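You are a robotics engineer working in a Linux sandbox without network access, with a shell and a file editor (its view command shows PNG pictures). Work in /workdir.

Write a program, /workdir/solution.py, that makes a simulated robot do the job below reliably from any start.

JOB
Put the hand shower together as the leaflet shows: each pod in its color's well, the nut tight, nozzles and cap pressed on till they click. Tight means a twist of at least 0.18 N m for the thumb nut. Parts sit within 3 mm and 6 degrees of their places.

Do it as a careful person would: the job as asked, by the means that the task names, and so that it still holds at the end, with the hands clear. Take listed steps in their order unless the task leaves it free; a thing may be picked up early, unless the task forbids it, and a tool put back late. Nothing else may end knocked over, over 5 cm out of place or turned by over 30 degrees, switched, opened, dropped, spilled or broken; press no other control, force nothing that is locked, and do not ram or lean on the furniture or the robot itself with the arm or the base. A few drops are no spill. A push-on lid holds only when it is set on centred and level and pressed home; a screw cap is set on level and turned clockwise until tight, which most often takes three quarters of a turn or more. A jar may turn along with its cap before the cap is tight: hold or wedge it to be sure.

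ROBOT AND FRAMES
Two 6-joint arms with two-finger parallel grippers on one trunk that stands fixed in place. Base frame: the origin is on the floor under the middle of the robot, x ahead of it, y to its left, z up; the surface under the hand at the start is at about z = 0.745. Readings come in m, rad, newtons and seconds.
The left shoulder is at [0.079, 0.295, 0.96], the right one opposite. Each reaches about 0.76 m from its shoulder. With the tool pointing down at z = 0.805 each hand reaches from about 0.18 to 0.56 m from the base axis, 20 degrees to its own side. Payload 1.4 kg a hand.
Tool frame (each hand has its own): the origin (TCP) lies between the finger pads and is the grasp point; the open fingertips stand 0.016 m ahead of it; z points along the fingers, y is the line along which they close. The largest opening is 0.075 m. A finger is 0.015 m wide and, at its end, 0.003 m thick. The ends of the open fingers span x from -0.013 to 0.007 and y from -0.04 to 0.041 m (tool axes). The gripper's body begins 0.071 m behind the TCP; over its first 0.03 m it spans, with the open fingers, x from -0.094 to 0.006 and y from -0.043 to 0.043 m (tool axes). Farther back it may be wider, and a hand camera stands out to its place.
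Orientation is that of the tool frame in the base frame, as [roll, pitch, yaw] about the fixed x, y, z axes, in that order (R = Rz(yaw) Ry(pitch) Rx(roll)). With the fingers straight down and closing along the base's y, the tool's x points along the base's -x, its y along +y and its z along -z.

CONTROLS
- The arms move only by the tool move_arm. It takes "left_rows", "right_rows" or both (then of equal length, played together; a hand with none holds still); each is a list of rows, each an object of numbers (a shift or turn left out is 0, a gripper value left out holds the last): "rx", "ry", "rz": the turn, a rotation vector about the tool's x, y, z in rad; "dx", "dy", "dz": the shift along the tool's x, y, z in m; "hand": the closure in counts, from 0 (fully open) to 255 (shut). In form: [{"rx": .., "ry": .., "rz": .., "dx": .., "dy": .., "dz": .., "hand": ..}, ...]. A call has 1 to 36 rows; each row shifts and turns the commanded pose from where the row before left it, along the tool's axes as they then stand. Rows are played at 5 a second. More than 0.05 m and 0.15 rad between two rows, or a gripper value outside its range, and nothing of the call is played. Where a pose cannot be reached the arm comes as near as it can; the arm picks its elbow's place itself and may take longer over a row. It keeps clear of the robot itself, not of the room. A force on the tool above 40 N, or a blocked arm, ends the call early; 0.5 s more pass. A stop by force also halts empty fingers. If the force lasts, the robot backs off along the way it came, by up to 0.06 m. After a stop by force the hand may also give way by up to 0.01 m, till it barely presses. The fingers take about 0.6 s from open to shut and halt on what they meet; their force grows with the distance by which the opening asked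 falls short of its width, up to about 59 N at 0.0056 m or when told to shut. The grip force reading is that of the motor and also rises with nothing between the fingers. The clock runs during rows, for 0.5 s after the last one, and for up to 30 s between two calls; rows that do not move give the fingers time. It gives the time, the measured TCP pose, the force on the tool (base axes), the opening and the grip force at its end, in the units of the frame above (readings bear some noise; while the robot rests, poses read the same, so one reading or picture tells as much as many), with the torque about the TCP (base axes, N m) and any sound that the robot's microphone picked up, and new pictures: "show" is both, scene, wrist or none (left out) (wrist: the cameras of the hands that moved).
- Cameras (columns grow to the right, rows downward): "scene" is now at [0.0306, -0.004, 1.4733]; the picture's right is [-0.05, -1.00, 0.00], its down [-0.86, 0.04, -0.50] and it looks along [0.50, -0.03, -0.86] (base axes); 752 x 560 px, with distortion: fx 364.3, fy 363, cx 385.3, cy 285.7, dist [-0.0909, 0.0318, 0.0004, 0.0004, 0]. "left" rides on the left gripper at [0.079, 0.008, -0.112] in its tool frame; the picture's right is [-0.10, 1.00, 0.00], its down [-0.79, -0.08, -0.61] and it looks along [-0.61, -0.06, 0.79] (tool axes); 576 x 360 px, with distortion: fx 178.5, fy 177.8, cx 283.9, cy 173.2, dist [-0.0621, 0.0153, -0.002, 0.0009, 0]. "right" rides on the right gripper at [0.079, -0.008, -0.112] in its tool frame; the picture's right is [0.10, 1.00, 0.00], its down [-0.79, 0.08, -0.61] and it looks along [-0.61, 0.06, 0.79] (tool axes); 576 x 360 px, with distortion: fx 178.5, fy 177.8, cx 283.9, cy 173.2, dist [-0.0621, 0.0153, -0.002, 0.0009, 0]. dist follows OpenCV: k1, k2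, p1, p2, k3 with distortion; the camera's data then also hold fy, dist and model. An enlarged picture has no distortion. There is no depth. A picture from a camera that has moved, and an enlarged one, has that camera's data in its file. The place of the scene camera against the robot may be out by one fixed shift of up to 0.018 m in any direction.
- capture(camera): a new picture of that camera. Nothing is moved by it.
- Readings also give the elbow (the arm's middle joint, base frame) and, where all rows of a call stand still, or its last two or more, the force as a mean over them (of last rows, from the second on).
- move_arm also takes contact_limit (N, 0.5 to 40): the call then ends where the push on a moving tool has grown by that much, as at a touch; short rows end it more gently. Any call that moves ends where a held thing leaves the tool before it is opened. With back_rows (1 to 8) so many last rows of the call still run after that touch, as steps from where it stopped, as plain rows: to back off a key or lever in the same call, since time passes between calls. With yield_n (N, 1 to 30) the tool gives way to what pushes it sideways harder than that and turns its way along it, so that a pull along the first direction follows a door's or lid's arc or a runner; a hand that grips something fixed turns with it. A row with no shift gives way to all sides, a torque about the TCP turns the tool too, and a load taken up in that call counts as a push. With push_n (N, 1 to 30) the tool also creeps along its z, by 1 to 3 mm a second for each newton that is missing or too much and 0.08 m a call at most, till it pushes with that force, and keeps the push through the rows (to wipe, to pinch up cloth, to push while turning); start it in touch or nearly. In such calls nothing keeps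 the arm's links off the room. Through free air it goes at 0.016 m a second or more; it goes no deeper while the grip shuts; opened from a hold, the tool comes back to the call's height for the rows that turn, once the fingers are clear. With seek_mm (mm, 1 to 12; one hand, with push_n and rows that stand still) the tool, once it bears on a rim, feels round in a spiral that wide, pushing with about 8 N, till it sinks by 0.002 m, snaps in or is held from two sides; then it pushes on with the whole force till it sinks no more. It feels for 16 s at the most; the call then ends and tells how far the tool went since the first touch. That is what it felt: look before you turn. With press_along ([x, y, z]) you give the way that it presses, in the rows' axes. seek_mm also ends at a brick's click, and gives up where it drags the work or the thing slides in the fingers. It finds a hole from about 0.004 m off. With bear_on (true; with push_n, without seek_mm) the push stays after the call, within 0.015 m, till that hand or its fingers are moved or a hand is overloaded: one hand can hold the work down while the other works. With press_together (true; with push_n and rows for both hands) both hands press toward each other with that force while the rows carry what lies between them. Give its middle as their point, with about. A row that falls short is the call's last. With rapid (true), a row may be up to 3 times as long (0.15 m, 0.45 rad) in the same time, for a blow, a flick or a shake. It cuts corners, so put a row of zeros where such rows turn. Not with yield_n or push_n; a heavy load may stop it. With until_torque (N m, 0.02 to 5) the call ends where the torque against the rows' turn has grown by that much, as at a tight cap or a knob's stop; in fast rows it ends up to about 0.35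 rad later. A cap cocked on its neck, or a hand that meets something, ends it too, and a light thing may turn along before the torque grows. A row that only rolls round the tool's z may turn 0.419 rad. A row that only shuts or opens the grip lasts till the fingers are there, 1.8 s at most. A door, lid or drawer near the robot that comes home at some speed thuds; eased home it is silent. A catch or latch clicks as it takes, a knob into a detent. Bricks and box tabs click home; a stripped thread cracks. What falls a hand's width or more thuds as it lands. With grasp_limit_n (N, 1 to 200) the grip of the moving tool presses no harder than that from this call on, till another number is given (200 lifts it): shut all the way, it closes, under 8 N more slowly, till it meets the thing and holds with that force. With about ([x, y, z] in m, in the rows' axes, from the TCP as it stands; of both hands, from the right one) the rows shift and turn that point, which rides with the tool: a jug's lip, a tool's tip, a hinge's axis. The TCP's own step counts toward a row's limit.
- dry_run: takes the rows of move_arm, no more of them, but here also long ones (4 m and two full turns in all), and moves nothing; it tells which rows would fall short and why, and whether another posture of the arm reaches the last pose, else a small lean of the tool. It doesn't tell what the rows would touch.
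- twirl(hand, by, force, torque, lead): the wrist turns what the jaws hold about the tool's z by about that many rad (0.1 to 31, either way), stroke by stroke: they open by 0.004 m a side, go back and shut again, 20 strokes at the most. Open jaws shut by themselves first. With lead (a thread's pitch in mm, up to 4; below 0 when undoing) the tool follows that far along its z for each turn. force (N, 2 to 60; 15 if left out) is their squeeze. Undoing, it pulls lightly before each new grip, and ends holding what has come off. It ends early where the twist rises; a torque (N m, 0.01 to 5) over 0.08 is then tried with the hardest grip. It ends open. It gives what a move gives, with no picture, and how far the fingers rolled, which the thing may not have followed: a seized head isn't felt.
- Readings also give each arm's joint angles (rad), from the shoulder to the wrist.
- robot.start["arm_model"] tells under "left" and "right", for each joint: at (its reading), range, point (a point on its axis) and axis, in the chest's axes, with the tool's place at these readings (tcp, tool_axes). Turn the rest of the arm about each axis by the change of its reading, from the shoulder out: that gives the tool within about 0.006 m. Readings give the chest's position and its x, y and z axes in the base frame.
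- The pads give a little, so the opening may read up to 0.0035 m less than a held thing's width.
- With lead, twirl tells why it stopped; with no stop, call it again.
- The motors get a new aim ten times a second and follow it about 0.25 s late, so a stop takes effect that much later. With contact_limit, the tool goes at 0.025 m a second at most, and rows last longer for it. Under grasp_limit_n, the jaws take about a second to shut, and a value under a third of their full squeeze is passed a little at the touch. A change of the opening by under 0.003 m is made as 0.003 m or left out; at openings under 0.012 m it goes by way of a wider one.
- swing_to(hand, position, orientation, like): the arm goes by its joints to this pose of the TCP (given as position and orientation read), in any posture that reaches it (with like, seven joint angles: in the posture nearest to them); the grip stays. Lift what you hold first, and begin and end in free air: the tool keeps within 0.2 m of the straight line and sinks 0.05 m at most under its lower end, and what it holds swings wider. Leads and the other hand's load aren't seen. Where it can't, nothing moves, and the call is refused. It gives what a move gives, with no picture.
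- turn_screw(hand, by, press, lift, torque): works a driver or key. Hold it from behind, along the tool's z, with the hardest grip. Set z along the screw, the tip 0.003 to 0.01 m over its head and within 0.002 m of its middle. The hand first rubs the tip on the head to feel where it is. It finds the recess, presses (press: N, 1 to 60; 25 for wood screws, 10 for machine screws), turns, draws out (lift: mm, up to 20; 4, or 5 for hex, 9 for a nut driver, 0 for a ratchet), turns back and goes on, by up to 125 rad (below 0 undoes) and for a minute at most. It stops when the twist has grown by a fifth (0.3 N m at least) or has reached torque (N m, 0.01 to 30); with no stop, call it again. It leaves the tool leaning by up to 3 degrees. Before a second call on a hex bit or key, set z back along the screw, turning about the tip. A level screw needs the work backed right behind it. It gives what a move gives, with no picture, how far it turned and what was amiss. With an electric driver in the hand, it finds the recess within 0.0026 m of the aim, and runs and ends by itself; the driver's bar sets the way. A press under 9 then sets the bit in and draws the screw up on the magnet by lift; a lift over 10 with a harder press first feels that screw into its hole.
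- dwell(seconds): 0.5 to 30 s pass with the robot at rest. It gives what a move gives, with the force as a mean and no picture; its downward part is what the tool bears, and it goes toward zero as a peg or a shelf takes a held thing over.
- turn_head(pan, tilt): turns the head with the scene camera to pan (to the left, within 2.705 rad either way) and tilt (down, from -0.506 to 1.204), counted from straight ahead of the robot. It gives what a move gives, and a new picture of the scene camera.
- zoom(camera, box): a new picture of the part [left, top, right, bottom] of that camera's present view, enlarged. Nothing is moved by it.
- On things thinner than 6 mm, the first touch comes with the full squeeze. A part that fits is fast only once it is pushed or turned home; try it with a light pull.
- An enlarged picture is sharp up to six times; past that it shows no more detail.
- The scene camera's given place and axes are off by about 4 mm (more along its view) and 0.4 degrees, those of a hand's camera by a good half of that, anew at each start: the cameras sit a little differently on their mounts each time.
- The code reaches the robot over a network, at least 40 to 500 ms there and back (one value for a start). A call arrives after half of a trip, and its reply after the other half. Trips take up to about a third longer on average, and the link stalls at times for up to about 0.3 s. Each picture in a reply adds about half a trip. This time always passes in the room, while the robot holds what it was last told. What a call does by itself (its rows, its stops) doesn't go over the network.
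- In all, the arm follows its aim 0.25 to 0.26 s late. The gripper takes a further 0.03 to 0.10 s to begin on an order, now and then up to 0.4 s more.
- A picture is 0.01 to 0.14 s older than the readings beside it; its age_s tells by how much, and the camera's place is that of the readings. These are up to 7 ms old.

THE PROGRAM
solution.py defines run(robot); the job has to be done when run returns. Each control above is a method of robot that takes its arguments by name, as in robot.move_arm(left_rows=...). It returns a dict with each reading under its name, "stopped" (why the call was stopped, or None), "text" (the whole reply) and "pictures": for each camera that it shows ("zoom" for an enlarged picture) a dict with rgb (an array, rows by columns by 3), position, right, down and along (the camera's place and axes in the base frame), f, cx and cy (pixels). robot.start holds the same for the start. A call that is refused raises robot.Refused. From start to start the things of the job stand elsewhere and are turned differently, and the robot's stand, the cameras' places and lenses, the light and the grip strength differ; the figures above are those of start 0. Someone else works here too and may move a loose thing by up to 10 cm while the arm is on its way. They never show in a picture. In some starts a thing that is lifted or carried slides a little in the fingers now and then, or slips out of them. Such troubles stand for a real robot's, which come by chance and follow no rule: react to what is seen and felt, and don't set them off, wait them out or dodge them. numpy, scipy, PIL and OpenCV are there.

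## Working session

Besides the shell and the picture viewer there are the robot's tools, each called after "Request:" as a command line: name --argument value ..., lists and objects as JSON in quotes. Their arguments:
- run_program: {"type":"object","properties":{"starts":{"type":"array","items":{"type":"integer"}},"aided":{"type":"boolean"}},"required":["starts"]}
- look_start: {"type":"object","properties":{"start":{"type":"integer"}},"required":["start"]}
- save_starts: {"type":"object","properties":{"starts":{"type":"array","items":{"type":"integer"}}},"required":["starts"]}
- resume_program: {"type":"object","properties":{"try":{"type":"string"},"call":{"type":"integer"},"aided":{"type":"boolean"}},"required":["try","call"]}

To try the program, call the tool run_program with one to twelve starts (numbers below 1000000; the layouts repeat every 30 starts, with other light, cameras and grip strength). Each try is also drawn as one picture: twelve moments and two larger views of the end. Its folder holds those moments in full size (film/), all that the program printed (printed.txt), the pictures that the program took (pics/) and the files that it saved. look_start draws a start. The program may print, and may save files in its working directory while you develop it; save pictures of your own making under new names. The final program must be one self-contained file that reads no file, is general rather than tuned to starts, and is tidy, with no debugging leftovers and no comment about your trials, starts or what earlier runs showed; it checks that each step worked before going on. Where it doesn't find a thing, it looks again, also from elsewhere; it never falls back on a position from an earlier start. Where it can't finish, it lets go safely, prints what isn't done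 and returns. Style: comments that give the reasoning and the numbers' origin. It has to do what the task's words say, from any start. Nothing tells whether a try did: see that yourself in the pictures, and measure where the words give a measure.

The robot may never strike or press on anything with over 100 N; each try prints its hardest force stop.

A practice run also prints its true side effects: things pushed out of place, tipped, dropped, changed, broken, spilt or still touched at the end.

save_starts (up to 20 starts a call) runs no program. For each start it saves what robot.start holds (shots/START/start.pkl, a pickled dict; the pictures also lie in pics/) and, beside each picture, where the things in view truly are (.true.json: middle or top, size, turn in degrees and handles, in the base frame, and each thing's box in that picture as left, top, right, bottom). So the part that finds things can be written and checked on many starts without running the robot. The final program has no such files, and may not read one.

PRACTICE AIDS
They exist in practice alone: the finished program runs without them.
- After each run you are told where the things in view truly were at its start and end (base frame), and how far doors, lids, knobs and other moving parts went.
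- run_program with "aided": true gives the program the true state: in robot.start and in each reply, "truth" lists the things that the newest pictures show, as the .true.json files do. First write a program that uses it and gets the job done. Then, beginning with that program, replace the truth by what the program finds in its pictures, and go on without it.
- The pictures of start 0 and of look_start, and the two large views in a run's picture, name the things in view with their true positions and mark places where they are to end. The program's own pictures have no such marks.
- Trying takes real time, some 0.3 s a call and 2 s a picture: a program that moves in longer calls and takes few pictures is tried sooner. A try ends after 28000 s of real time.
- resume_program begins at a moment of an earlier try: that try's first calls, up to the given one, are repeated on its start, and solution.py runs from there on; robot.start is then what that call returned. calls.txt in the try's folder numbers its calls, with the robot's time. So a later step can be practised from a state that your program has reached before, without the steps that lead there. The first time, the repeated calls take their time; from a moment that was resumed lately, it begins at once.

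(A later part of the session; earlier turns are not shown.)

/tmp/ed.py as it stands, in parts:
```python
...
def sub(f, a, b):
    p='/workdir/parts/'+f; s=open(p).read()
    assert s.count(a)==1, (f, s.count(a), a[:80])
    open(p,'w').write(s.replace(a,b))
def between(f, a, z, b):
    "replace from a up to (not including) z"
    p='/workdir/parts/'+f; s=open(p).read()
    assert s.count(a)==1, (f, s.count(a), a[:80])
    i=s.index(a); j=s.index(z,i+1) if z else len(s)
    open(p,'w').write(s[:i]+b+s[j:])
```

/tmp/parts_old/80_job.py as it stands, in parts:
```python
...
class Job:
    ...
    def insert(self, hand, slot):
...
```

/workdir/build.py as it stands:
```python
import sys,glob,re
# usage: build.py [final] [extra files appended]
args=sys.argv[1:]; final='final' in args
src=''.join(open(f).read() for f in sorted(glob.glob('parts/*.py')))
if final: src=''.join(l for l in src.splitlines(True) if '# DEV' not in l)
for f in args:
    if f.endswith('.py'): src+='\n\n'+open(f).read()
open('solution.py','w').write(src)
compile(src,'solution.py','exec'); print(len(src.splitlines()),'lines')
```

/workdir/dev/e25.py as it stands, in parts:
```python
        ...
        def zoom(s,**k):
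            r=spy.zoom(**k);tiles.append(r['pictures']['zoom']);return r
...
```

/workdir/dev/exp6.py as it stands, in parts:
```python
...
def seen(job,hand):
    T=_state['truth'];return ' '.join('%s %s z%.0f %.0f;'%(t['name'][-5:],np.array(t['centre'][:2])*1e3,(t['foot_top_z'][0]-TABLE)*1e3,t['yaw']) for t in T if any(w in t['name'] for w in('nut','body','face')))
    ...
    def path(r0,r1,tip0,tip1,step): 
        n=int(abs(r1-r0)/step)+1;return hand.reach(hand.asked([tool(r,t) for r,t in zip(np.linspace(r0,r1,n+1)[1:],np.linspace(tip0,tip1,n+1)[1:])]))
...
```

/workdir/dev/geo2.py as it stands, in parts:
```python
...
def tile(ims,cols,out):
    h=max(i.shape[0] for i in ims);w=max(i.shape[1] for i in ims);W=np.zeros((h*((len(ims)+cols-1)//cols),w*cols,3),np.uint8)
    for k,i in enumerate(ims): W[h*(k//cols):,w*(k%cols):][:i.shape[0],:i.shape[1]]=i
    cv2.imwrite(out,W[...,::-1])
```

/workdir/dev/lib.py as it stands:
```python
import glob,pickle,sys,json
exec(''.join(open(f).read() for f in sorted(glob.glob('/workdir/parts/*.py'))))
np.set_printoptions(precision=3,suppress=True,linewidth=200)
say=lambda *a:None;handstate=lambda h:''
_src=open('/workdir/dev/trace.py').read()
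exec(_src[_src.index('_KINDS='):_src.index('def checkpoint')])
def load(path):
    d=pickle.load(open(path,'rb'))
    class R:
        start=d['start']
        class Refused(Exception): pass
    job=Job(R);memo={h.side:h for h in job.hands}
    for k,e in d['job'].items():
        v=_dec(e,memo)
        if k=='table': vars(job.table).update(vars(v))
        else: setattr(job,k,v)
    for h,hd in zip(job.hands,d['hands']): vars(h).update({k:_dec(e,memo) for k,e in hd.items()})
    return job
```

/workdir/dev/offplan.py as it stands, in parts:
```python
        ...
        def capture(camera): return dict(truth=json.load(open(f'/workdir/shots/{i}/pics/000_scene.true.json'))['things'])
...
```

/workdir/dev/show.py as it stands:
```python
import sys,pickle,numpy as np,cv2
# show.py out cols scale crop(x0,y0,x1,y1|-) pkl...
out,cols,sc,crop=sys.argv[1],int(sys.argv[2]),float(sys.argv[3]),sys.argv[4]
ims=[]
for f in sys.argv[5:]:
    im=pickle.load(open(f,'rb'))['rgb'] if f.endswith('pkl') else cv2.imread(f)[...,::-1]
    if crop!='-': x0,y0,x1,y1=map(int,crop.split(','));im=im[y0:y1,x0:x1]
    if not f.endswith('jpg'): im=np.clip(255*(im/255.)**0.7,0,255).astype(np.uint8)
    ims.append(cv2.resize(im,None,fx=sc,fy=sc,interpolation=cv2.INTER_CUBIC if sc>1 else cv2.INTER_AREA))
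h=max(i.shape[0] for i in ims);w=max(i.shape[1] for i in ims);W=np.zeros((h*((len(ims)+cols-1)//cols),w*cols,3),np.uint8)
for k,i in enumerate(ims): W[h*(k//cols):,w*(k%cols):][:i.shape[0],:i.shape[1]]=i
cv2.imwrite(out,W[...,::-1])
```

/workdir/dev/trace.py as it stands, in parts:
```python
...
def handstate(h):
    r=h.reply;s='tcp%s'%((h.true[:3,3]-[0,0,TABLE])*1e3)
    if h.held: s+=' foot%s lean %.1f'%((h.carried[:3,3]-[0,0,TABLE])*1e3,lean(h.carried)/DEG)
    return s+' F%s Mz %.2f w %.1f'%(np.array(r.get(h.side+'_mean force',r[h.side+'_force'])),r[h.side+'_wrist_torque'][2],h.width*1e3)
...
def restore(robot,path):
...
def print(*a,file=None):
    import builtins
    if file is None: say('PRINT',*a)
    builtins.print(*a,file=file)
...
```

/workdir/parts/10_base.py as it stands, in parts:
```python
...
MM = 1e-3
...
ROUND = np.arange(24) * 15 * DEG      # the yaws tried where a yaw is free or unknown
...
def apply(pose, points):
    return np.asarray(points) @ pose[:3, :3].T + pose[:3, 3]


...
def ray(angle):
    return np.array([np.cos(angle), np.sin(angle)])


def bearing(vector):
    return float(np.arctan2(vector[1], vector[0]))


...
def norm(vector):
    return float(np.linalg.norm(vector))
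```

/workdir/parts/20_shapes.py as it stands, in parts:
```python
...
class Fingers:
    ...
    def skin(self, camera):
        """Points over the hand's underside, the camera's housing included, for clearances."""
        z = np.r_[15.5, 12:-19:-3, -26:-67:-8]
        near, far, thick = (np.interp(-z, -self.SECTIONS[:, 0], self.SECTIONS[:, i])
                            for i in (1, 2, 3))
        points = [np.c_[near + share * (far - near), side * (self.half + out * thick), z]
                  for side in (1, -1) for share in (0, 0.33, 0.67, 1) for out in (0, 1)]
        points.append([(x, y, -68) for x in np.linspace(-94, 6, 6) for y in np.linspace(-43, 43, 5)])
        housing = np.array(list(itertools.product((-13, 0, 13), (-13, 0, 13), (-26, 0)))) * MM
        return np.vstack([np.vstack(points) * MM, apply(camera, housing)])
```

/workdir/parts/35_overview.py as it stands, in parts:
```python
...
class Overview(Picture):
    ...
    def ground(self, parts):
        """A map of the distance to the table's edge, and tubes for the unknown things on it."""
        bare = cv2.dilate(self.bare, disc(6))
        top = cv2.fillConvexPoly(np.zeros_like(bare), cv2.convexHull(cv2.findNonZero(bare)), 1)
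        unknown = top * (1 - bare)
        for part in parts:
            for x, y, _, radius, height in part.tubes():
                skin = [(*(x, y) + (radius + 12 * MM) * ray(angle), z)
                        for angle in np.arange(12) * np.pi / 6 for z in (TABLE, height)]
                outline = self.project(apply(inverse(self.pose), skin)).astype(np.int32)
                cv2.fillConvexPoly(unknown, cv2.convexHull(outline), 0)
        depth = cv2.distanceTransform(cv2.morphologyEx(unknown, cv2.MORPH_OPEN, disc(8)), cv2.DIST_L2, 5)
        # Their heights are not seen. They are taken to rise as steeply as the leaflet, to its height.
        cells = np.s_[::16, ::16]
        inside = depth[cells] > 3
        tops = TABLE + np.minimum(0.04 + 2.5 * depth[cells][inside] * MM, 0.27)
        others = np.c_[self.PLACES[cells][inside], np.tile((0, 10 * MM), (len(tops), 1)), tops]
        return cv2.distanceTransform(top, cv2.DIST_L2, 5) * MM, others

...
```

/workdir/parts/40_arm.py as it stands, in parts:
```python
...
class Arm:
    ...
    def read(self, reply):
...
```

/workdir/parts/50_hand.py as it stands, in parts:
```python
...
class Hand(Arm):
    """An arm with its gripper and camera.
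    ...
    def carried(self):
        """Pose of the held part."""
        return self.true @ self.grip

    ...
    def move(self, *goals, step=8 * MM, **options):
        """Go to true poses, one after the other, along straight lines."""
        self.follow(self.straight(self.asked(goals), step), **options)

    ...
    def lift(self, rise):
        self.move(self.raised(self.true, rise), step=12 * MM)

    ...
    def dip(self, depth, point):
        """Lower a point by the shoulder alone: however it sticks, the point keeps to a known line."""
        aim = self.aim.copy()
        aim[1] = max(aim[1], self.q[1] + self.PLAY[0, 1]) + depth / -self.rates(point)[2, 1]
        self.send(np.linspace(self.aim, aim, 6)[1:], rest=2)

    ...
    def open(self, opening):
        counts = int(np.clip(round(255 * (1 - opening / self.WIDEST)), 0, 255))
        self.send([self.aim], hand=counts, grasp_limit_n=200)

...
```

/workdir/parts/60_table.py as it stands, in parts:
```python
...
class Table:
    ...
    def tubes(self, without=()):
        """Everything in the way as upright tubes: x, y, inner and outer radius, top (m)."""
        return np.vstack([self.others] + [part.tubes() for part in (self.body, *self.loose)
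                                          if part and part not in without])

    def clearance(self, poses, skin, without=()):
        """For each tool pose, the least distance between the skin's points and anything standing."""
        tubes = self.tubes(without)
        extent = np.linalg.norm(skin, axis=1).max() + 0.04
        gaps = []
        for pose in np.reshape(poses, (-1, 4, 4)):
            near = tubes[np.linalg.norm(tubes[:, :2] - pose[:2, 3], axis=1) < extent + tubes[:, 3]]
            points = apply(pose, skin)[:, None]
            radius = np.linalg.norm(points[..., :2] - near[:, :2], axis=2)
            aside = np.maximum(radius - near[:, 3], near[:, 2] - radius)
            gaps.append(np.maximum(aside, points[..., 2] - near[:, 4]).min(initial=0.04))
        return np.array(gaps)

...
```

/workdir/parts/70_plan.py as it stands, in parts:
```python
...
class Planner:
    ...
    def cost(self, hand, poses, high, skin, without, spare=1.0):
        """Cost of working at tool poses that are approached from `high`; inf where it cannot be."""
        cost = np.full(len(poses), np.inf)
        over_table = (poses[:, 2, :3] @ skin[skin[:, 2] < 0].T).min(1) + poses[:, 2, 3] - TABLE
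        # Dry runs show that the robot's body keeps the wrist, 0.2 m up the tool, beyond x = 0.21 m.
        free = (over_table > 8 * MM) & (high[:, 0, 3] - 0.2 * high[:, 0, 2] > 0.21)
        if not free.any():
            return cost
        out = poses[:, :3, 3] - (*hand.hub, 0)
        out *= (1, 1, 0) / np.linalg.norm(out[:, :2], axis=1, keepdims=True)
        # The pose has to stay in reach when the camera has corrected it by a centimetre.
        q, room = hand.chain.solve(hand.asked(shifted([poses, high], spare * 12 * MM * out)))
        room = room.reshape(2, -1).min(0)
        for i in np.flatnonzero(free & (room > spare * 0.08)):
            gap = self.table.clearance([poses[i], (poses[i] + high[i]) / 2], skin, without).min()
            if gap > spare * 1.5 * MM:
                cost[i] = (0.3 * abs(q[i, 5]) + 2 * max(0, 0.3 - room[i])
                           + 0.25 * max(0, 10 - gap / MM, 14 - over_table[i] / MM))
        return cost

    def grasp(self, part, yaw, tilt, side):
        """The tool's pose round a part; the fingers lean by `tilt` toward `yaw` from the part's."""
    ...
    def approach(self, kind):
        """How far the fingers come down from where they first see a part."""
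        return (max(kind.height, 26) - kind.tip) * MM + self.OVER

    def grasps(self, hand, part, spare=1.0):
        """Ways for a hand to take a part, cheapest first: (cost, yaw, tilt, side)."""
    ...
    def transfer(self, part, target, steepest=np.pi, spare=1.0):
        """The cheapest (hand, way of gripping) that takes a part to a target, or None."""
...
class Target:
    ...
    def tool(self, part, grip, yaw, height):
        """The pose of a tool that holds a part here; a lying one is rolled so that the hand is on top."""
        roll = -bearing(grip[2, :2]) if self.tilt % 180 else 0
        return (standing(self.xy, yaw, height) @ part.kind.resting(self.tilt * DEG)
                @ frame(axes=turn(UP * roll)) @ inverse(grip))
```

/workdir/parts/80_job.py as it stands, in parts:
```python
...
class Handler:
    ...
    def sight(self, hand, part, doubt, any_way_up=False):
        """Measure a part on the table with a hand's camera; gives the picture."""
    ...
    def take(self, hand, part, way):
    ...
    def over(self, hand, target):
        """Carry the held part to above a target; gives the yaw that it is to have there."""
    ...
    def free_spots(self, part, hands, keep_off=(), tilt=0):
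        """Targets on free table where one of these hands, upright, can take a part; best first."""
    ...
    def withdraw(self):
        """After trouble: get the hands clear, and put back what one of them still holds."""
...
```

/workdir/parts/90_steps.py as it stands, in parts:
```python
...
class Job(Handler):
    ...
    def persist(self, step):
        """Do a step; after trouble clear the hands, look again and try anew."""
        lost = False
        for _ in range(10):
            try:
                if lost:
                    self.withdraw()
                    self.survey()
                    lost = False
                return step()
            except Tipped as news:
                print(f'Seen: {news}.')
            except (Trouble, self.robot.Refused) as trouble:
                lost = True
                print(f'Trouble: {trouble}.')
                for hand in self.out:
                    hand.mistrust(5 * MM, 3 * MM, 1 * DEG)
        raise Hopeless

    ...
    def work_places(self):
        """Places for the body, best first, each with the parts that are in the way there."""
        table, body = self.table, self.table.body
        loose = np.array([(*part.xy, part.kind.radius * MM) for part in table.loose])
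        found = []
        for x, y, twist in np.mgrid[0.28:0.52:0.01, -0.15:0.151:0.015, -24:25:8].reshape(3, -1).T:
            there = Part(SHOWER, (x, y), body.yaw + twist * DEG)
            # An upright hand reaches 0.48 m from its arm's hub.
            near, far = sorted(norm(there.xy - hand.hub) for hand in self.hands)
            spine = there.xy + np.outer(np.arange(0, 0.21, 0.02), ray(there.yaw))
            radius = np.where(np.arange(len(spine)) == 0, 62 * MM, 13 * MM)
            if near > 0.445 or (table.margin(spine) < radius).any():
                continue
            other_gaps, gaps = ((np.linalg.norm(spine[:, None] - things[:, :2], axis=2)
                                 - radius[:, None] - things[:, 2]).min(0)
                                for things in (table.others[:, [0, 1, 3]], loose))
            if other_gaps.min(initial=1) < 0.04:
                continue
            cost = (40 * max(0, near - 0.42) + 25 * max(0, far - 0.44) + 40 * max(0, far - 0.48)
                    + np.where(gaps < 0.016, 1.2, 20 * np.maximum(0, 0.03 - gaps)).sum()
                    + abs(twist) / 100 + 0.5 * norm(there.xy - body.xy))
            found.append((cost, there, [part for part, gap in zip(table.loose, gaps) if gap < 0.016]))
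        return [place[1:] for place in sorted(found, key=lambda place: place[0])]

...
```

View /workdir/v/a.png

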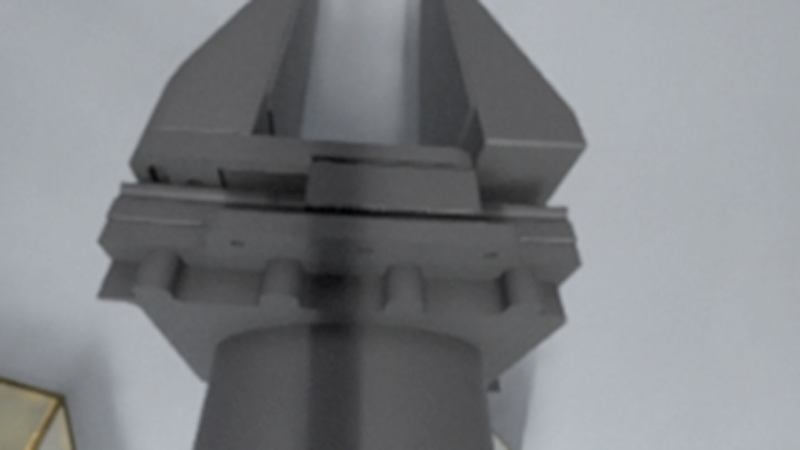

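```bash
cd /workdir && cat > dev/m2.py <<'E'
exec(open('/workdir/dev/lib.py').read())
import os
out=[]
for f in sorted(glob.glob('/workdir/runs/03[24]_start*')):
    ck=sorted(glob.glob(f+'/ck_*.pkl'),key=lambda s:int(s.split('_')[-1][:-4]))
    if not ck: continue
    j=load(ck[0]);o=j.table.others
    g=sorted((round(1e3*((np.linalg.norm(o[:,:2]-p.xy,axis=1)).min(initial=1)-p.kind.radius*MM)),p.kind.name) for p in j.table.loose)
    print(f.split('/')[-1],len(o),g[:3])
E
./py dev/m2.py
```

```text
032_start150 535 [(49, 'nozzle'), (88, 'spacer ring'), (115, 'cap')]
032_start151 664 [(121, 'nozzle'), (133, 'spacer ring'), (161, 'face plate')]
032_start152 611 [(74, 'spacer ring'), (129, 'face plate'), (210, 'rotor')]
032_start153 642 [(66, 'face plate'), (124, 'spacer ring'), (181, 'nozzle')]
032_start154 401 [(138, 'face plate'), (153, 'spacer ring'), (296, 'thumb nut')]
032_start155 683 [(76, 'rotor'), (95, 'face plate'), (130, 'nozzle')]
032_start156 584 [(45, 'nozzle'), (58, 'nozzle'), (75, 'spacer ring')]
032_start157 472 [(89, 'spacer ring'), (98, 'nozzle'), (118, 'nozzle')]
032_start159 566 [(48, 'cap'), (112, 'white pod'), (140, 'black pod')]
032_start161 596 [(65, 'face plate'), (78, 'spacer ring'), (85, 'nozzle')]
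032_start162 366 [(61, 'nozzle'), (96, 'spreader plate'), (119, 'face plate')]
032_start163 392 [(56, 'nozzle'), (75, 'nozzle'), (101, 'nozzle')]
034_start164 513 [(64, 'spacer ring'), (85, 'spreader plate'), (142, 'face plate')]
034_start167 555 [(44, 'white pod'), (111, 'spacer ring'), (141, 'face plate')]
034_start170 488 [(44, 'thumb nut'), (135, 'spacer ring'), (138, 'face plate')]
034_start172 391 [(82, 'spacer ring'), (92, 'face plate'), (173, 'nozzle')]
034_start173 659 [(49, 'orange pod'), (58, 'spreader plate'), (77, 'cap')]
034_start178 434 [(42, 'orange pod'), (94, 'face plate'), (128, 'spacer ring')]
034_start179 448 [(95, 'nozzle'), (96, 'white pod'), (186, 'spacer ring')]
034_start185 689 [(77, 'rotor'), (90, 'face plate'), (130, 'nozzle')]
034_start186 545 [(51, 'nozzle'), (80, 'spacer ring'), (107, 'spreader plate')]
034_start188 604 [(54, 'nozzle'), (116, 'spacer ring'), (164, 'face plate')]
034_start190 552 [(84, 'nozzle'), (132, 'spacer ring'), (166, 'cap')]
034_start192 417 [(54, 'nozzle'), (95, 'spreader plate'), (123, 'face plate')]
```

```bash
cd /workdir && cp -r parts old/parts_c13 && python3 - <<'E'
import sys,os
sys.path.insert(0,'/workdir/dev')
from ed import *
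B,S,V,O,A,H,T,P,J,X=sorted(os.listdir('parts'))
sub(S,'''"""Points over the hand's underside, the camera's housing included, for clearances."""''','''"""Points over the hand, the wrist and the camera's housing, for clearances."""''')
sub(S,'''        points.append([(x, y, -68) for x in np.linspace(-94, 6, 6) for y in np.linspace(-43, 43, 5)])
''','''        points.append(list(itertools.product(np.linspace(-94, 6, 6), np.linspace(-43, 43, 5), (-68, -100))))
        # The arm's model puts the wrist's joints on a line 44 mm beside the TCP, up to 240 mm back.
        points.append([(*(-44, 0) + radius * ray(angle), z) for angle in ROUND[::2]
                       for z, radius in ((-130, 35), (-165, 50), (-200, 50), (-240, 40))])
''')
sub(O,'''        # Their heights are not seen. They are taken to rise as steeply as the leaflet, to its height.
''','''        # Their heights are not seen. They are taken to rise as steeply as the leaflet, to its height,
        # and to be a little wider than they seem, since a raised rim is seen too far away.
''')
sub(O,'np.tile((0, 10 * MM)','np.tile((0, 16 * MM)')
sub(X,'other_gaps.min(initial=1) < 0.04','other_gaps.min(initial=1) < 0.035')
between(T,'        extent = np.linalg.norm(skin','            radius = np.linalg.norm(points','''        gaps = []
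        for pose in np.reshape(poses, (-1, 4, 4)):
            points = apply(pose, skin)[:, None]
            beyond = np.maximum(points.min(0)[:, :2] - tubes[:, :2], tubes[:, :2] - points.max(0)[:, :2])
            near = tubes[beyond.max(1) < tubes[:, 3] + 0.04]
''')
sub(P,'free = (over_table > 8 * MM) &','free = (over_table > (4 + 4 * spare) * MM) &')
sub(X,'for _ in range(10):\n            try:','for _ in range(16):\n            try:')
E
sed -n 15,32p parts/60_table.py; cat dev/ed.py
(./py dev/mock.py 0 1 2 3 4 5 6 7 8 9 10 11 12 13 14 > /tmp/m1.txt 2>&1 &  ./py dev/mock.py 15 16 17 18 19 20 21 22 23 24 25 26 27 28 29 > /tmp/m2.txt 2>&1; wait); cat /tmp/m1.txt /tmp/m2.txt | cut -c1-420
```

```text
    def tubes(self, without=()):
        """Everything in the way as upright tubes: x, y, inner and outer radius, top (m)."""
        return np.vstack([self.others] + [part.tubes() for part in (self.body, *self.loose)
                                          if part and part not in without])

    def clearance(self, poses, skin, without=()):
        """For each tool pose, the least distance between the skin's points and anything standing."""
        tubes = self.tubes(without)
        gaps = []
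        for pose in np.reshape(poses, (-1, 4, 4)):
            points = apply(pose, skin)[:, None]
            beyond = np.maximum(points.min(0)[:, :2] - tubes[:, :2], tubes[:, :2] - points.max(0)[:, :2])
            near = tubes[beyond.max(1) < tubes[:, 3] + 0.04]
            radius = np.linalg.norm(points[..., :2] - near[:, :2], axis=2)
            aside = np.maximum(radius - near[:, 3], near[:, 2] - radius)
            gaps.append(np.maximum(aside, points[..., 2] - near[:, 4]).min(initial=0.04))
        return np.array(gaps)
import sys
def sub(f, a, b):
    p='/workdir/parts/'+f; s=open(p).read()
    assert s.count(a)==1, (f, s.count(a), a[:80])
    open(p,'w').write(s.replace(a,b))
def between(f, a, z, b):
    "replace from a up to (not including) z"
    p='/workdir/parts/'+f; s=open(p).read()
    assert s.count(a)==1, (f, s.count(a), a[:80])
    i=s.index(a); j=s.index(z,i+1) if z else len(s)
    open(p,'w').write(s[:i]+b+s[j:])
0 robot 922s cpu 34s body [320.  60.]  whi:l0 bod:r16 whi:l0 bla:l0 ora:l0 spa:l0 spr:l32 spr:l0 rot:l0 fac:r0 thu:r0 noz:l0 noz:r0 noz:r0 noz:r40 noz:l0 cap:r40 cap:l0 [The hand shower is assembled.]
1 robot 902s cpu 32s body [350. -30.]  bla:r0 thu:l0 bod:r8 whi:l0 bla:r0 ora:r0 spa:l0 spr:l0 rot:l0 fac:r0 thu:l0 noz:l0 noz:r0 noz:r0 noz:r24 noz:r0 cap:r0 [The hand shower is assembled.]
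2 robot 792s cpu 20s body [320.  45.]  bod:l16 whi:l0 bla:l0 ora:l0 spa:l0 spr:l0 rot:l0 fac:r0 thu:r0 noz:l0 noz:l0 noz:r0 noz:r0 cap:r0 [The hand shower is assembled.]
3 robot 851s cpu 35s body [310.  60.]  thu:l0 bod:l24 whi:l0 bla:l0 ora:l0 spa:l0 spr:l0 rot:l0 fac:r32 fac:l0 thu:l0 noz:l0 noz:r0 noz:r0 noz:r0 cap:l0 [The hand shower is assembled.]
4 robot 860s cpu 20s body [370. -15.]  bla:l0 ora:r0 bod:r32 whi:l0 bla:l0 ora:r0 spa:l0 spr:l0 rot:l0 fac:r16 thu:r0 noz:l0 noz:r0 noz:r0 noz:r0 cap:r0 [The hand shower is assembled.]
5 robot 803s cpu 20s body [380.  30.]  bod:l16 whi:l0 bla:l0 ora:l0 spa:l0 spr:l0 rot:l0 fac:r0 thu:r0 noz:l0 noz:l0 noz:r0 noz:r0 cap:r0 [The hand shower is assembled.]
6 robot 890s cpu 29s body [360. -60.]  bod:r24 whi:l0 bla:l0 ora:l0 spa:l0 spr:l46 spr:r0 rot:l0 fac:r24 fac:r0 thu:r0 noz:r0 noz:r0 noz:r0 noz:r50 noz:r0 cap:r0 [The hand shower is assembled.]
7 robot 872s cpu 32s body [340. -15.]  rot:l0 bod:r8 whi:l16 bla:l0 ora:l0 spa:l0 spr:l0 rot:l0 fac:r0 thu:r0 noz:l0 noz:l0 noz:r16 noz:r0 noz:r32 noz:r0 cap:r0 [The hand shower is assembled.]
8 robot 908s cpu 25s body [320.  90.]  noz:l0 bod:r16 whi:r0 bla:r0 ora:l0 spa:l0 spr:l24 spr:l0 rot:l0 fac:r0 thu:r0 noz:l0 noz:l0 noz:l0 noz:r24 noz:l0 cap:r0 [The hand shower is assembled.]
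9 robot 832s cpu 25s body [370. -15.]  noz:l0 bod:r8 whi:l0 bla:l0 ora:r0 spa:l0 spr:l0 rot:l0 fac:r0 thu:r0 noz:r0 noz:r0 noz:r0 noz:r0 cap:r32 cap:r0 [The hand shower is assembled.]
10 robot 875s cpu 20s body [360. -15.]  noz:l0 thu:r0 bod:r8 whi:l0 bla:l0 ora:l0 spa:l0 spr:l0 rot:l0 fac:r0 thu:r0 noz:l0 noz:r0 noz:r40 noz:r0 noz:r0 cap:r0 [The hand shower is assembled.]
11 robot 973s cpu 21s body [360.  15.]  noz:l0 cap:r0 bod:l16 whi:l0 bla:r0 ora:l0 spa:l0 spr:l40 spr:l0 rot:l0 fac:r40 fac:l0 thu:l0 noz:l0 noz:r0 noz:r0 noz:r32 noz:l0 cap:r0 [The hand shower is assembled.]
12 robot 986s cpu 51s body [420.  60.]  noz:l0 bod:l24 whi:l0 bla:l0 ora:l0 spa:l0 DRAG:spr 0.735 [-8. 66. 90.  0.] spr:l46 spr:l0 rot:l0 fac:r50 fac:l0 thu:r0 noz:l0 noz:l0 noz:l0 DRAG:noz 0.727 [ 31.  60. -90.   0.] noz:r46 noz:l0 cap:r16 [The hand shower is assembled.]
13 robot 923s cpu 31s body [370. -15.]  ora:r0 thu:r0 bod:r24 whi:l0 bla:l0 ora:r0 spa:l0 spr:l0 rot:l0 fac:r0 thu:r0 noz:r0 noz:l46 noz:r0 noz:r40 noz:r0 noz:r40 noz:r0 cap:r0 [The hand shower is assembled.]
14 robot 832s cpu 19s body [380. -15.]  rot:l0 bod:r16 whi:l0 bla:r0 ora:l0 spa:l0 spr:l16 rot:l0 fac:r0 thu:r0 noz:r0 noz:r0 noz:r0 noz:r0 cap:r0 [The hand shower is assembled.]
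15 robot 898s cpu 21s body [390.  45.]  spr:l0 bod:r32 whi:l0 bla:r0 ora:r0 spa:l0 spr:l0 rot:l0 fac:r40 fac:l0 thu:r0 noz:l24 noz:l0 noz:r0 noz:r0 noz:r0 cap:r0 [The hand shower is assembled.]
16 robot 885s cpu 24s body [360.  15.]  noz:l0 bod:r16 whi:l0 bla:l32 bla:l0 ora:l0 spa:l0 spr:l0 rot:l0 fac:r32 fac:l0 thu:r0 noz:l0 noz:l0 noz:r0 noz:r0 cap:r0 [The hand shower is assembled.]
17 robot 828s cpu 30s body [320.  60.]  bod:r0 whi:l32 whi:l0 bla:r0 ora:l0 spa:l0 spr:l0 rot:l0 fac:r0 thu:r0 noz:l0 noz:l0 noz:r0 noz:r0 cap:r0 [The hand shower is assembled.]
18 robot 804s cpu 20s body [360.  15.]  rot:r0 bod:r8 whi:l0 bla:l0 ora:l0 spa:l0 spr:l16 rot:r0 fac:r0 thu:r0 noz:l0 noz:r0 noz:r0 noz:r0 cap:r0 [The hand shower is assembled.]
19 robot 907s cpu 22s body [310. -30.]  noz:r0 cap:r0 bod:l24 whi:r0 bla:l0 ora:l0 spa:l0 spr:l16 rot:l0 fac:r32 fac:r0 thu:r0 noz:l0 noz:r0 noz:r0 noz:r40 noz:r0 cap:r0 [The hand shower is assembled.]
20 robot 979s cpu 34s body [410. -60.]  whi:r0 noz:l0 noz:l0 bod:l16 whi:r0 bla:l8 ora:r0 spa:l0 spr:l0 rot:l0 fac:r32 fac:r0 thu:r50 thu:r0 noz:r0 noz:l0 noz:r0 noz:l0 cap:r0 [The hand shower is assembled.]
21 robot 867s cpu 19s body [360.  15.]  bod:l0 whi:l0 bla:r0 ora:r0 spa:l0 spr:l0 rot:l0 fac:r0 thu:r32 thu:l0 noz:r0 noz:r0 noz:r0 noz:l0 cap:r32 cap:l0 [The hand shower is assembled.]
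22 robot 954s cpu 20s body [380.  30.]  whi:l0 bod:r40 whi:l0 bla:r0 ora:l0 spa:l32 spa:l0 spr:l16 rot:l0 fac:r40 fac:l0 thu:r0 noz:r0 noz:r0 noz:r0 noz:r40 noz:l0 cap:r0 [The hand shower is assembled.]
23 robot 906s cpu 34s body [320.  45.]  bod:l16 whi:l0 bla:r0 ora:l32 ora:l0 spa:l0 spr:l32 spr:l0 rot:l0 fac:r0 thu:r0 noz:r0 noz:l0 noz:r0 noz:r0 cap:r24 cap:l0 [The hand shower is assembled.]
24 robot 838s cpu 23s body [350.   0.]  noz:r0 bod:r0 whi:l0 bla:l0 ora:l0 spa:l0 spr:l0 rot:r0 fac:r0 thu:r0 noz:r0 noz:r0 noz:r0 noz:r24 noz:l0 cap:l0 [The hand shower is assembled.]
25 robot 904s cpu 31s body [380.  30.]  ora:r0 bod:l8 whi:l0 bla:r0 ora:r0 spa:l0 spr:l40 spr:l0 rot:l0 fac:r53 fac:l0 thu:r0 noz:l0 noz:l0 noz:r0 noz:r0 cap:r0 [The hand shower is assembled.]
26 robot 819s cpu 20s body [360.  15.]  bod:r16 whi:l0 bla:l0 ora:l0 spa:l0 spr:l16 rot:l0 fac:r0 thu:r0 noz:l0 noz:r0 noz:r32 noz:r0 noz:r0 cap:r0 [The hand shower is assembled.]
27 robot 837s cpu 21s body [360. -15.]  whi:l0 bod:l16 whi:l0 bla:l16 ora:l0 spa:l0 spr:l0 rot:l0 fac:r40 fac:r0 thu:r0 noz:r0 noz:r0 noz:r0 noz:r16 noz:r0 cap:r0 [The hand shower is assembled.]
28 robot 908s cpu 30s body [380. -30.]  bod:r16 whi:l0 bla:l8 ora:l50 ora:r0 spa:l0 spr:l50 spr:r0 rot:l0 fac:r40 fac:r0 thu:r0 noz:l0 noz:r0 noz:r0 noz:r0 cap:r0 [The hand shower is assembled.]
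29 robot 90s cpu 1s body [360.  45.]  rot:r0 bod:r32 [Trouble: the white pod has not been seen.] [Trouble: the white pod has not been seen.] [Trouble: the white pod has not been seen.] [Trouble: the white pod has not been seen.] [Trouble: the white pod has not been seen.] [Trouble: the white pod has not been seen.] [Trouble: the white pod has not been seen.] [Trouble: the white pod has not been seen.] [Trouble: the w
```

```bash
cd /workdir && cat > dev/e41.py <<'E'


def run(robot):
    job=restore(robot,'/workdir/runs/036_start32/ck_596.pkl');T=job.table;spy=job.robot;T.others[:,3]=0.016
    def tell(tag,hand):
        r=spy.capture(camera=hand.side);print(tag,[(np.round(t['centre'],4).tolist(),t['tilt']) for t in r['truth'] if 'cap' in t['name']],handstate(hand))
    cap=T.loose[0]
    for want in (90,84,84):
        try:
            hand=job.hands[1];way=job.planner.grasps(hand,cap)[0][1:]
            try: job.approach(hand,cap,job.planner.grasp(cap,*way))
            except Tipped as e: print(e)
            if cap.tilt!=180: break
            for tg in job.free_spots(cap,[hand],(),90):
                ch=job.planner.transfer(cap,tg)
                if ch: break
            hand=ch[0];job.take(hand,cap,ch[1]);yaw=job.over(hand,tg);tg.tilt=want;tell('over',hand)
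            hand.move(tg.tool(cap,hand.grip,yaw,8*MM),step=10*MM);tell('8mm',hand)
            for k in range(7):
                hand.dip(3*MM,Hand.TIP);tell('dip',hand)
                if hand.force[2]>3: break
            cap.xy=apply(hand.carried,cap.kind.waist)[:2];cap.tilt=90;cap.yaw=bearing(hand.carried[:2,2])
            spy.zoom(camera=hand.side,box=[240,115,320,175])
            hand.open(hand.width+9*MM);hand.held=None;tell('open',hand)
            hand.lift(40*MM);tell('lifted',hand)
            job.sight(hand,cap,8*MM,any_way_up=True)
        except Tipped as e: print('T',e)
        except Trouble as e: print('T',e);job.withdraw()
E
python3 build.py dev/trace.py dev/e41.py
```

```text
2238 lines
```

Request:
resume_program --try "036_start32" --call 596 --aided true

```text
start 32: the program ran to its end; ended at 1392 s after 60 calls; force stops 0; side effects: none; picture: runs/038_start32/film.png
truly, at the start (base frame, m): hand shower body middle [0.515, -0.021, 0.783], turned -84.0 degrees; white filter pod middle [0.273, 0.134, 0.758], turned 12.0 degrees; black filter pod middle [0.251, -0.074, 0.758], turned -8.0 degrees; orange filter pod middle [0.353, 0.454, 0.758], turned -110.0 degrees; spacer ring middle [0.533, 0.233, 0.754], turned 104.0 degrees; spreader plate middle [0.275, 0.234, 0.754], turned 96.0 degrees; rotor middle [0.525, 0.426, 0.752], turned 5.0 degrees; face plate middle [0.527, -0.282, 0.76], turned -180.0 degrees; spray nozzle middle [0.298, -0.046, 0.754], turned 163.0 degrees; spray nozzle middle [0.364, -0.276, 0.754], turned 62.0 degrees; spray nozzle middle [0.354, 0.128, 0.754], turned 104.0 degrees; spray nozzle middle [0.356, -0.207, 0.754], turned 27.0 degrees; thumb nut middle [0.396, -0.022, 0.754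], turned -5.0 degrees; center cap middle [0.26, -0.235, 0.752], turned -161.0 degrees
truly, at the end (base frame, m): hand shower body middle [0.332, -0.01, 0.783], turned -76.0 degrees; spacer ring middle [0.313, 0.062, 0.771], turned 61.0 degrees; face plate middle [0.313, 0.062, 0.796], turned 15.0 degrees; spray nozzle middle [0.322, 0.028, 0.801], turned -108.0 degrees; spray nozzle middle [0.304, 0.096, 0.802], turned -144.0 degrees; spray nozzle middle [0.279, 0.053, 0.801], turned -15.0 degrees; spray nozzle middle [0.347, 0.071, 0.802], turned -31.0 degrees; thumb nut middle [0.313, 0.062, 0.82], turned 86.0 degrees; center cap middle [0.399, -0.318, 0.757], turned -64.0 degrees; glass shade middle [0.495, -0.535, 0.775], turned -90.0 degrees; glass shade middle [0.32, -0.595, 0.775], turned -73.0 degrees
the cap lies 180 degrees from upright
T the cap cannot be set down as it is held
over [([0.444, -0.319, 0.804], 90)] tcp[ 458.9 -308.3   70.0] foot[ 458.1 -310.5   61.4] lean 90.3 F[-0.5  0.1 -0.7] Mz -0.05 w 23.8
8mm [([0.444, -0.319, 0.767], 84)] tcp[ 459.2 -307.4   31.1] foot[ 458.1 -310.4   22.8] lean 84.4 F[-0.4 -1.0  1.8] Mz -0.04 w 23.8
dip [([0.444, -0.319, 0.767], 84)] tcp[ 459.0 -307.4   30.8] foot[ 457.9 -310.4   22.5] lean 84.3 F[-2.0 -1.4  4.1] Mz -0.14 w 23.8
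open [([0.4, -0.322, 0.757], 100)] tcp[ 459.3 -307.5   31.1] F[-1.4 -1.2  4.4] Mz -0.15 w 32.7
lifted [([0.399, -0.318, 0.757], 100)] tcp[ 460.0 -307.5   70.2] F[ 0.5 -1.0 -0.3] Mz 0.02 w 32.7
T the cap is not where it was
T the cap is not where it was
```

```bash
cd /workdir && grep -n "PRINT\|!!\|recognise\| take\| put\|find\|ferry" runs/036_start5/log.txt | awk -F: '$1>560' | tail -75 | cut -c1-200; cat dev/e40.py
```

```text
636:559  1353  !! assemble Stopped('stopped in row 6 (left hand): the held thing left the tool; the commanded pose is now the measured one')
637:559  1353  PRINT Trouble: stopped in row 6 (left hand): the held thing left the tool; the commanded pose is now the measured one.
641:570  1365   find  5 body@[433.4 -15.9] cap@[ 439.1 -326.8] nozzle@[ 262.9 -479.7] nozzle@[443.8 141.1] nozzle@[ 330.4 -201.2]
643:570  1365   take left nozzle@[443.8 141.1] (0.1345,0,1)
646:574  1388     recognise False 0 -0
681:596  1433   take right nozzle@[ 330.4 -201.2] (0.4134,0,1)
684:601  1451     recognise False 0 -0
725:627  1506   take right nozzle@[ 262.9 -479.7] (-0.7077,0,1)
728:630  1519     recognise True 180 -0
730:630  1519    !! approach Tipped('the nozzle lies 180 degrees from upright')
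731:630  1519   !! take Tipped('the nozzle lies 180 degrees from upright')
732:630  1519  !! assemble Tipped('the nozzle lies 180 degrees from upright')
733:630  1519  PRINT Seen: the nozzle lies 180 degrees from upright.
735:630  1519   ferry nozzle@[ 265.8 -486.5]/180 (right)
736:630  1519    take right nozzle@[ 265.8 -486.5]/180 (-1.519,0.8727,1)
739:633  1536      recognise False 180 0
749:641  1560    put right T[ 320.0 -470.0]/92
750:641  1560    !! put Trouble('the nozzle cannot be set down as it is held')
751:641  1560   !! ferry Trouble('the nozzle cannot be set down as it is held')
752:641  1560  !! assemble Trouble('the nozzle cannot be set down as it is held')
753:641  1560  PRINT Trouble: the nozzle cannot be set down as it is held.
756:642  1563   put right T[ 268.8 -484.0]/180
762:650  1574    recognise False 180 -179
765:658  1592   find  3 body@[433.4 -15.9] cap@[ 439.1 -326.8] nozzle@[ 260.1 -483.0]
767:658  1592   take right nozzle@[ 260.1 -483.0] (-0.2021,0,1)
770:662  1614     recognise False 0 -0
903:738  1829  !! assemble Trouble('the nozzle does not go home')
904:738  1829  PRINT Trouble: the nozzle does not go home.
907:739  1831   put right T[ 259.7 -486.4]/0
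913:747  1845    recognise True 180 -30
915:747  1845   !! put Tipped('the nozzle lies 180 degrees from upright')
916:747  1845  !! withdraw Tipped('the nozzle lies 180 degrees from upright')
917:747  1845  PRINT Seen: the nozzle lies 180 degrees from upright.
921:758  1860   find  3 body@[433.3 -15.9] cap@[ 439.1 -326.8] nozzle@[ 255.6 -476.1]
923:758  1860   take right nozzle@[ 255.6 -476.1] (-1.251,0,1)
926:762  1877     recognise True 180 -0
928:762  1877    !! approach Tipped('the nozzle lies 180 degrees from upright')
929:762  1877   !! take Tipped('the nozzle lies 180 degrees from upright')
930:762  1877  !! assemble Tipped('the nozzle lies 180 degrees from upright')
931:762  1877  PRINT Seen: the nozzle lies 180 degrees from upright.
933:762  1877   ferry nozzle@[ 257.9 -482.0]/180 (right)
934:762  1877    take right nozzle@[ 257.9 -482.0]/180 (-1.53,0.8727,1)
937:765  1888      recognise False 180 -0
946:772  1906    put right T[ 290.0 -500.0]/92
947:772  1906    !! put Trouble('the nozzle cannot be set down as it is held')
948:772  1906   !! ferry Trouble('the nozzle cannot be set down as it is held')
949:772  1906  !! assemble Trouble('the nozzle cannot be set down as it is held')
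950:772  1906  PRINT Trouble: the nozzle cannot be set down as it is held.
953:773  1909   put right T[ 259.6 -478.8]/180
959:781  1920    recognise False 180 180
962:789  1935   find  3 body@[433.3 -15.9] cap@[ 439.1 -326.8] nozzle@[ 249.1 -477.9]
964:789  1935   take right nozzle@[ 249.1 -477.9] (-1.791,0,1)
967:793  1954     recognise False 0 -0
975:799  1969  !! assemble Trouble('the nozzle cannot be set down as it is held')
976:799  1969  PRINT Trouble: the nozzle cannot be set down as it is held.
979:800  1972   put right T[ 249.0 -481.1]/0
985:808  1985    recognise False 0 60
988:816  1995   find  3 body@[433.3 -15.9] cap@[ 439.1 -326.8] nozzle@[ 247.7 -479.0]
990:816  1995   take right nozzle@[ 247.7 -479.0] (0.2799,0,1)
993:820  2013     recognise False 0 -0
1069:867  2131  !! assemble Trouble('the nozzle does not go home')
1070:867  2131  PRINT Trouble: the nozzle does not go home.
1073:868  2133   put right T[ 248.7 -479.5]/0
1079:876  2148    recognise True 180 -60
1081:876  2148   !! put Tipped('the nozzle lies 180 degrees from upright')
1082:876  2148  !! withdraw Tipped('the nozzle lies 180 degrees from upright')
1083:876  2148  PRINT Seen: the nozzle lies 180 degrees from upright.
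1087:887  2165   find  3 body@[433.2 -16.0] cap@[ 439.1 -326.8] nozzle@[ 245.0 -468.0]
1089:887  2165   take right nozzle@[ 245.0 -468.0] (-0.7247,0,1)
1092:891  2184     recognise True 180 -0
1094:891  2184    !! approach Tipped('the nozzle lies 180 degrees from upright')
1095:891  2184   !! take Tipped('the nozzle lies 180 degrees from upright')
1096:891  2184  !! assemble Tipped('the nozzle lies 180 degrees from upright')
1097:891  2184  PRINT Seen: the nozzle lies 180 degrees from upright.
1098:891  2184  PRINT hopeless nozzle
def run(robot):
    spy=Spy(robot);job=Job(spy);T=job.table
    job.persist(job.survey);job.persist(job.register);job.persist(job.place_body)
    def guard(f):
        try: f()
        except (Trouble,Tipped,robot.Refused) as e:
            print('T',e)
            try: job.withdraw();job.survey()
            except (Trouble,Tipped) as e: print('TT',e)
    def drop(k,h,tilt):
        p=min([p for p in T.loose if p.kind is k],key=lambda p:min(norm(p.xy-h.hub) for h in job.hands))
        if min(norm(p.xy-h.hub) for h in job.hands)>0.56 or p.tilt: return
        for tg in job.free_spots(p,job.hands):
            ch=job.planner.transfer(p,tg)
            if ch: break
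        hand=ch[0];job.take(hand,p,ch[1])
        tg.over=h
        job.over(hand,tg)
        here=hand.true
        if tilt:
            hand.move(nudged(here,np.r_[0,0,0,here[:3,1]*-tilt*DEG]))
        n=int(np.clip(round(255*(1-(hand.width+0.008)/0.075)),0,255))
        hand.send([hand.aim],hand=n,rest=4,grasp_limit_n=200);hand.held=None;p.xy=tg.xy
    for k,h,t in [(PODS[0],.06,0),(PODS[1],.095,0),(PODS[2],.07,30),(SPRAY,.095,30),(THUMB,.08,30),(COVER,.08,30)]:
        guard(lambda:drop(k,h,t))
    job.park()
    truth=spy.turn_head(pan=0.0,tilt=0.95)['truth']
    print('tipped',[(t['name'],t['tilt'],np.round(t['centre'][:2],3).tolist()) for t in truth if t['tilt']>3])
    checkpoint(job,'dropped')
    try:
        job.persist(job.survey)
        while job.todo:
            job.persist(job.assemble)
            if job.seats[-1].kind is THUMB: job.persist(job.tighten)
        job.park();print('DONE')
    except Hopeless: print('hopeless',job.todo[0].name)
    except Exception: say(traceback.format_exc()[-900:]);raise
```

```bash
cd /workdir && ./py dev/show.py v/a.png 4 0.62 - runs/036_start5/fit/{574,601,630,662,747,793,808,820}.jpg; cat parts/30_vision.py | sed -n 60,195p
```

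```text
                         borderMode=cv2.BORDER_REPLICATE)

    def circles(self, pose, radii, height):
        """Pixels on level circles (mm) round a pose given in the camera's frame."""
        points = [(*radius * ray(angle), height) for radius in radii for angle in ROUND]
        return self.project(apply(pose, np.array(points) * MM))

    def tint(self, pixels):
        """The typical colour at some pixels."""
        return np.median(self.sample(self.rgb, pixels)[:, 0], axis=0) + 5

    def busyness(self, pose, height):
        """The share of the spokes on a small part's end (mm) that cross a sharp edge."""
        spokes = np.array([[(*radius * ray(angle), height) for radius in np.arange(6.5, 10, 0.2)]
                           for angle in np.arange(72) * 5 * DEG]) * MM
        pixels = self.project(apply(pose, spokes))
        slopes = np.dstack([self.sample(slope, pixels) for slope in self.slopes])
        shading = np.dstack([self.sample(cv2.GaussianBlur(slope, (0, 0), 4), pixels) for slope in self.slopes])
        sharp = np.linalg.norm(slopes, axis=2) - np.linalg.norm(shading, axis=2)
        return np.mean(sharp.max(1) > 1.2 * self.faint)

    def trace(self, pose, points, directions):
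        """Pixels of edge points and the edges' normals in the picture."""
        pixels = self.project(apply(pose, points))
        tangent = self.project(apply(pose, points + 0.1 * MM * directions)) - pixels
        tangent /= np.linalg.norm(tangent, axis=1, keepdims=True) + 1e-12
        return pixels, np.c_[tangent[:, 1], -tangent[:, 0]]

    def shifts(self, pixels, normals, reach, blind, count):
        """The shifts of up to `reach` pixels under which most edges line up, with their scores."""
        doubled = np.c_[normals[:, 0] ** 2 - normals[:, 1] ** 2, 2 * normals[:, 0] * normals[:, 1]]
        cells = np.round(pixels).astype(int)
        low, high = cells.min(0), cells.max(0) + 1
        template = np.zeros((high[1] - low[1], high[0] - low[0], 2), np.float32)
        np.add.at(template, (cells[:, 1] - low[1], cells[:, 0] - low[0]), doubled / len(cells))
        first, last = np.maximum(low - reach, 0), np.minimum(high + reach, self.size)
        part = np.s_[first[1]:last[1], first[0]:last[0]]
        border = np.c_[first - low + reach, high + reach - last]
        window = np.pad(self.grain[part] * (1 - blind[part][..., None]), (*border[::-1], (0, 0)))
        score = cv2.GaussianBlur(cv2.matchTemplate(window, template, cv2.TM_CCORR), (0, 0), 1.0)
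        rows, columns = np.nonzero(score >= cv2.dilate(score, np.ones((7, 7))))
        best = np.argsort(-score[rows, columns])[:count]
        return [(score[rows[i], columns[i]], np.array([columns[i], rows[i]]) - reach) for i in best]

    def nearest_edges(self, pixels, normals, reach):
        """Offset along each normal to the likeliest edge within `reach`, and its clearness (0..1)."""
        steps = np.arange(-reach - 0.5, reach + 0.6, 0.5)
        line = pixels[:, None] + steps[:, None] * normals[:, None]
        across, down = (self.sample(slope, line) for slope in self.slopes)
        nx, ny = normals[:, 0, None, None], normals[:, 1, None, None]
        slope = np.linalg.norm(across * nx + down * ny, axis=2)
        askew = np.linalg.norm(across * ny - down * nx, axis=2)
        clear = slope ** 2 / (slope ** 2 + 3 * askew ** 2 + self.faint ** 2)
        peak = (slope[:, 1:-1] >= slope[:, :-2]) & (slope[:, 1:-1] > slope[:, 2:])
        merit = peak * (clear * slope ** 0.25 * np.exp(-(steps / reach) ** 2))[:, 1:-1]
        row, best = np.arange(len(pixels)), merit.argmax(1) + 1
        before, top, after = slope[row, best - 1], slope[row, best], slope[row, best + 1]
        between = 0.25 * (before - after) / np.minimum(before - 2 * top + after, -1e-6)
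        return steps[best] + between.clip(-0.5, 0.5), clear[row, best] * (merit.max(1) > 0)

    def fit(self, shape, pose_of, cov, hidden=None, blind=None, starts=3, hops=()):
        """Fit a shape to the picture.

        pose_of(x) is the shape's pose in the camera's frame for the unknowns x, which are
        expected near 0 with covariance `cov`. hidden(pose, points) tells which edge points other
        things cover; `blind` marks pixels whose edges belong to other things. The fit is begun
        from the best `starts` places of a coarse search, and again at `hops` from its result.
        """
        prior = np.linalg.inv(cov)
        sigma = np.sqrt(np.diag(cov))
        blind = np.zeros(self.size[::-1], np.float32) if blind is None else blind

        def edges(x, border=3):
            pose = pose_of(x)
            points, directions = shape.edges(inverse(pose)[:3, 3])
            pixels, normals = self.trace(pose, points, directions)
            keep = self.inside(pixels, border)
            if hidden is not None:
                keep &= ~hidden(pose, points)
            return points[keep], pixels[keep], normals[keep]

        def motion(x, points):
            """How the pixels move with each unknown: points x 2 x unknowns."""
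            here = self.project(apply(pose_of(x), points))
            return np.dstack([self.project(apply(pose_of(x + step), points)) - here
                              for step in np.diag(sigma * 0.01)]) / (sigma * 0.01)

        def refine(x):
            for reach in (5, 3.5, 2.5, 2):
                points, pixels, normals = edges(x)
                if len(points) < 12:
                    return Match(x, cov, 0.0, pose_of(x))
                offset, clear = self.nearest_edges(pixels, normals, reach)
                usable = self.sample(blind, pixels + offset[:, None] * normals)[:, 0] < 0.5
                rates = np.einsum('pk,pku->pu', normals, motion(x, points))
                step = np.zeros(len(x))
                for _ in range(4):
                    miss = offset - rates @ step
                    # Neighbouring edge points err alike, so each counts as if good to 1.3 px only.
                    weight = usable * clear / (1 + (miss / (0.35 * reach)) ** 2) ** 2 / 1.3 ** 2
                    normal = prior + (rates.T * weight) @ rates
                    step = np.linalg.solve(normal, (rates.T * weight) @ offset - prior @ x)
                x = x + step
            found = (usable * clear * np.exp(-(miss / 1.2) ** 2)).sum()
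            return Match(x, np.linalg.inv(normal), found / max(usable.sum(), 12), pose_of(x))

        def merit(match):
            return match.quality - 0.003 * match.x @ prior @ match.x

        zero = np.zeros(len(cov))
        points, pixels, normals = edges(zero)
        if len(points) < 12:
            return Match(zero, cov, 0.0, pose_of(zero))
        # Coarse search: over shifts in the picture, at several distances from the camera.
        middle = points.mean(0, keepdims=True)
        moves = motion(zero, middle)[0]
        depth = np.array([norm(apply(pose_of(step), middle)) - norm(apply(pose_of(zero), middle))
                          for step in np.diag(sigma * 0.01)]) / (sigma * 0.01)
        view = np.vstack([moves, depth])
        spread = view @ cov @ view.T
        gain = cov @ view.T @ np.linalg.inv(spread)
        reach = int(np.clip(3.5 * np.sqrt(np.linalg.eigvalsh(spread[:2, :2]).max()), 4, 130))
        depth_step = 3.0 * norm(apply(pose_of(zero), middle)) / np.ptp(pixels, axis=0).max() * 1.5
        layers = int(min(12, round(2.5 * np.sqrt(spread[2, 2]) / depth_step)))
        guesses = []
        for distance in depth_step * np.arange(-layers, layers + 1):
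            _, pixels, normals = edges(gain @ (0, 0, distance))
            if len(pixels) >= 12:
                for score, shift in self.shifts(pixels, normals, reach, blind, starts):
                    guess = gain @ (*shift, distance)
                    guesses.append((score - 0.004 * guess @ prior @ guess, guess))
        guesses.sort(key=lambda item: -item[0])
        best = max((refine(guess) for _, guess in guesses[:starts]), key=merit)
        return max([best] + [refine(best.x + hop) for hop in hops], key=merit)
```

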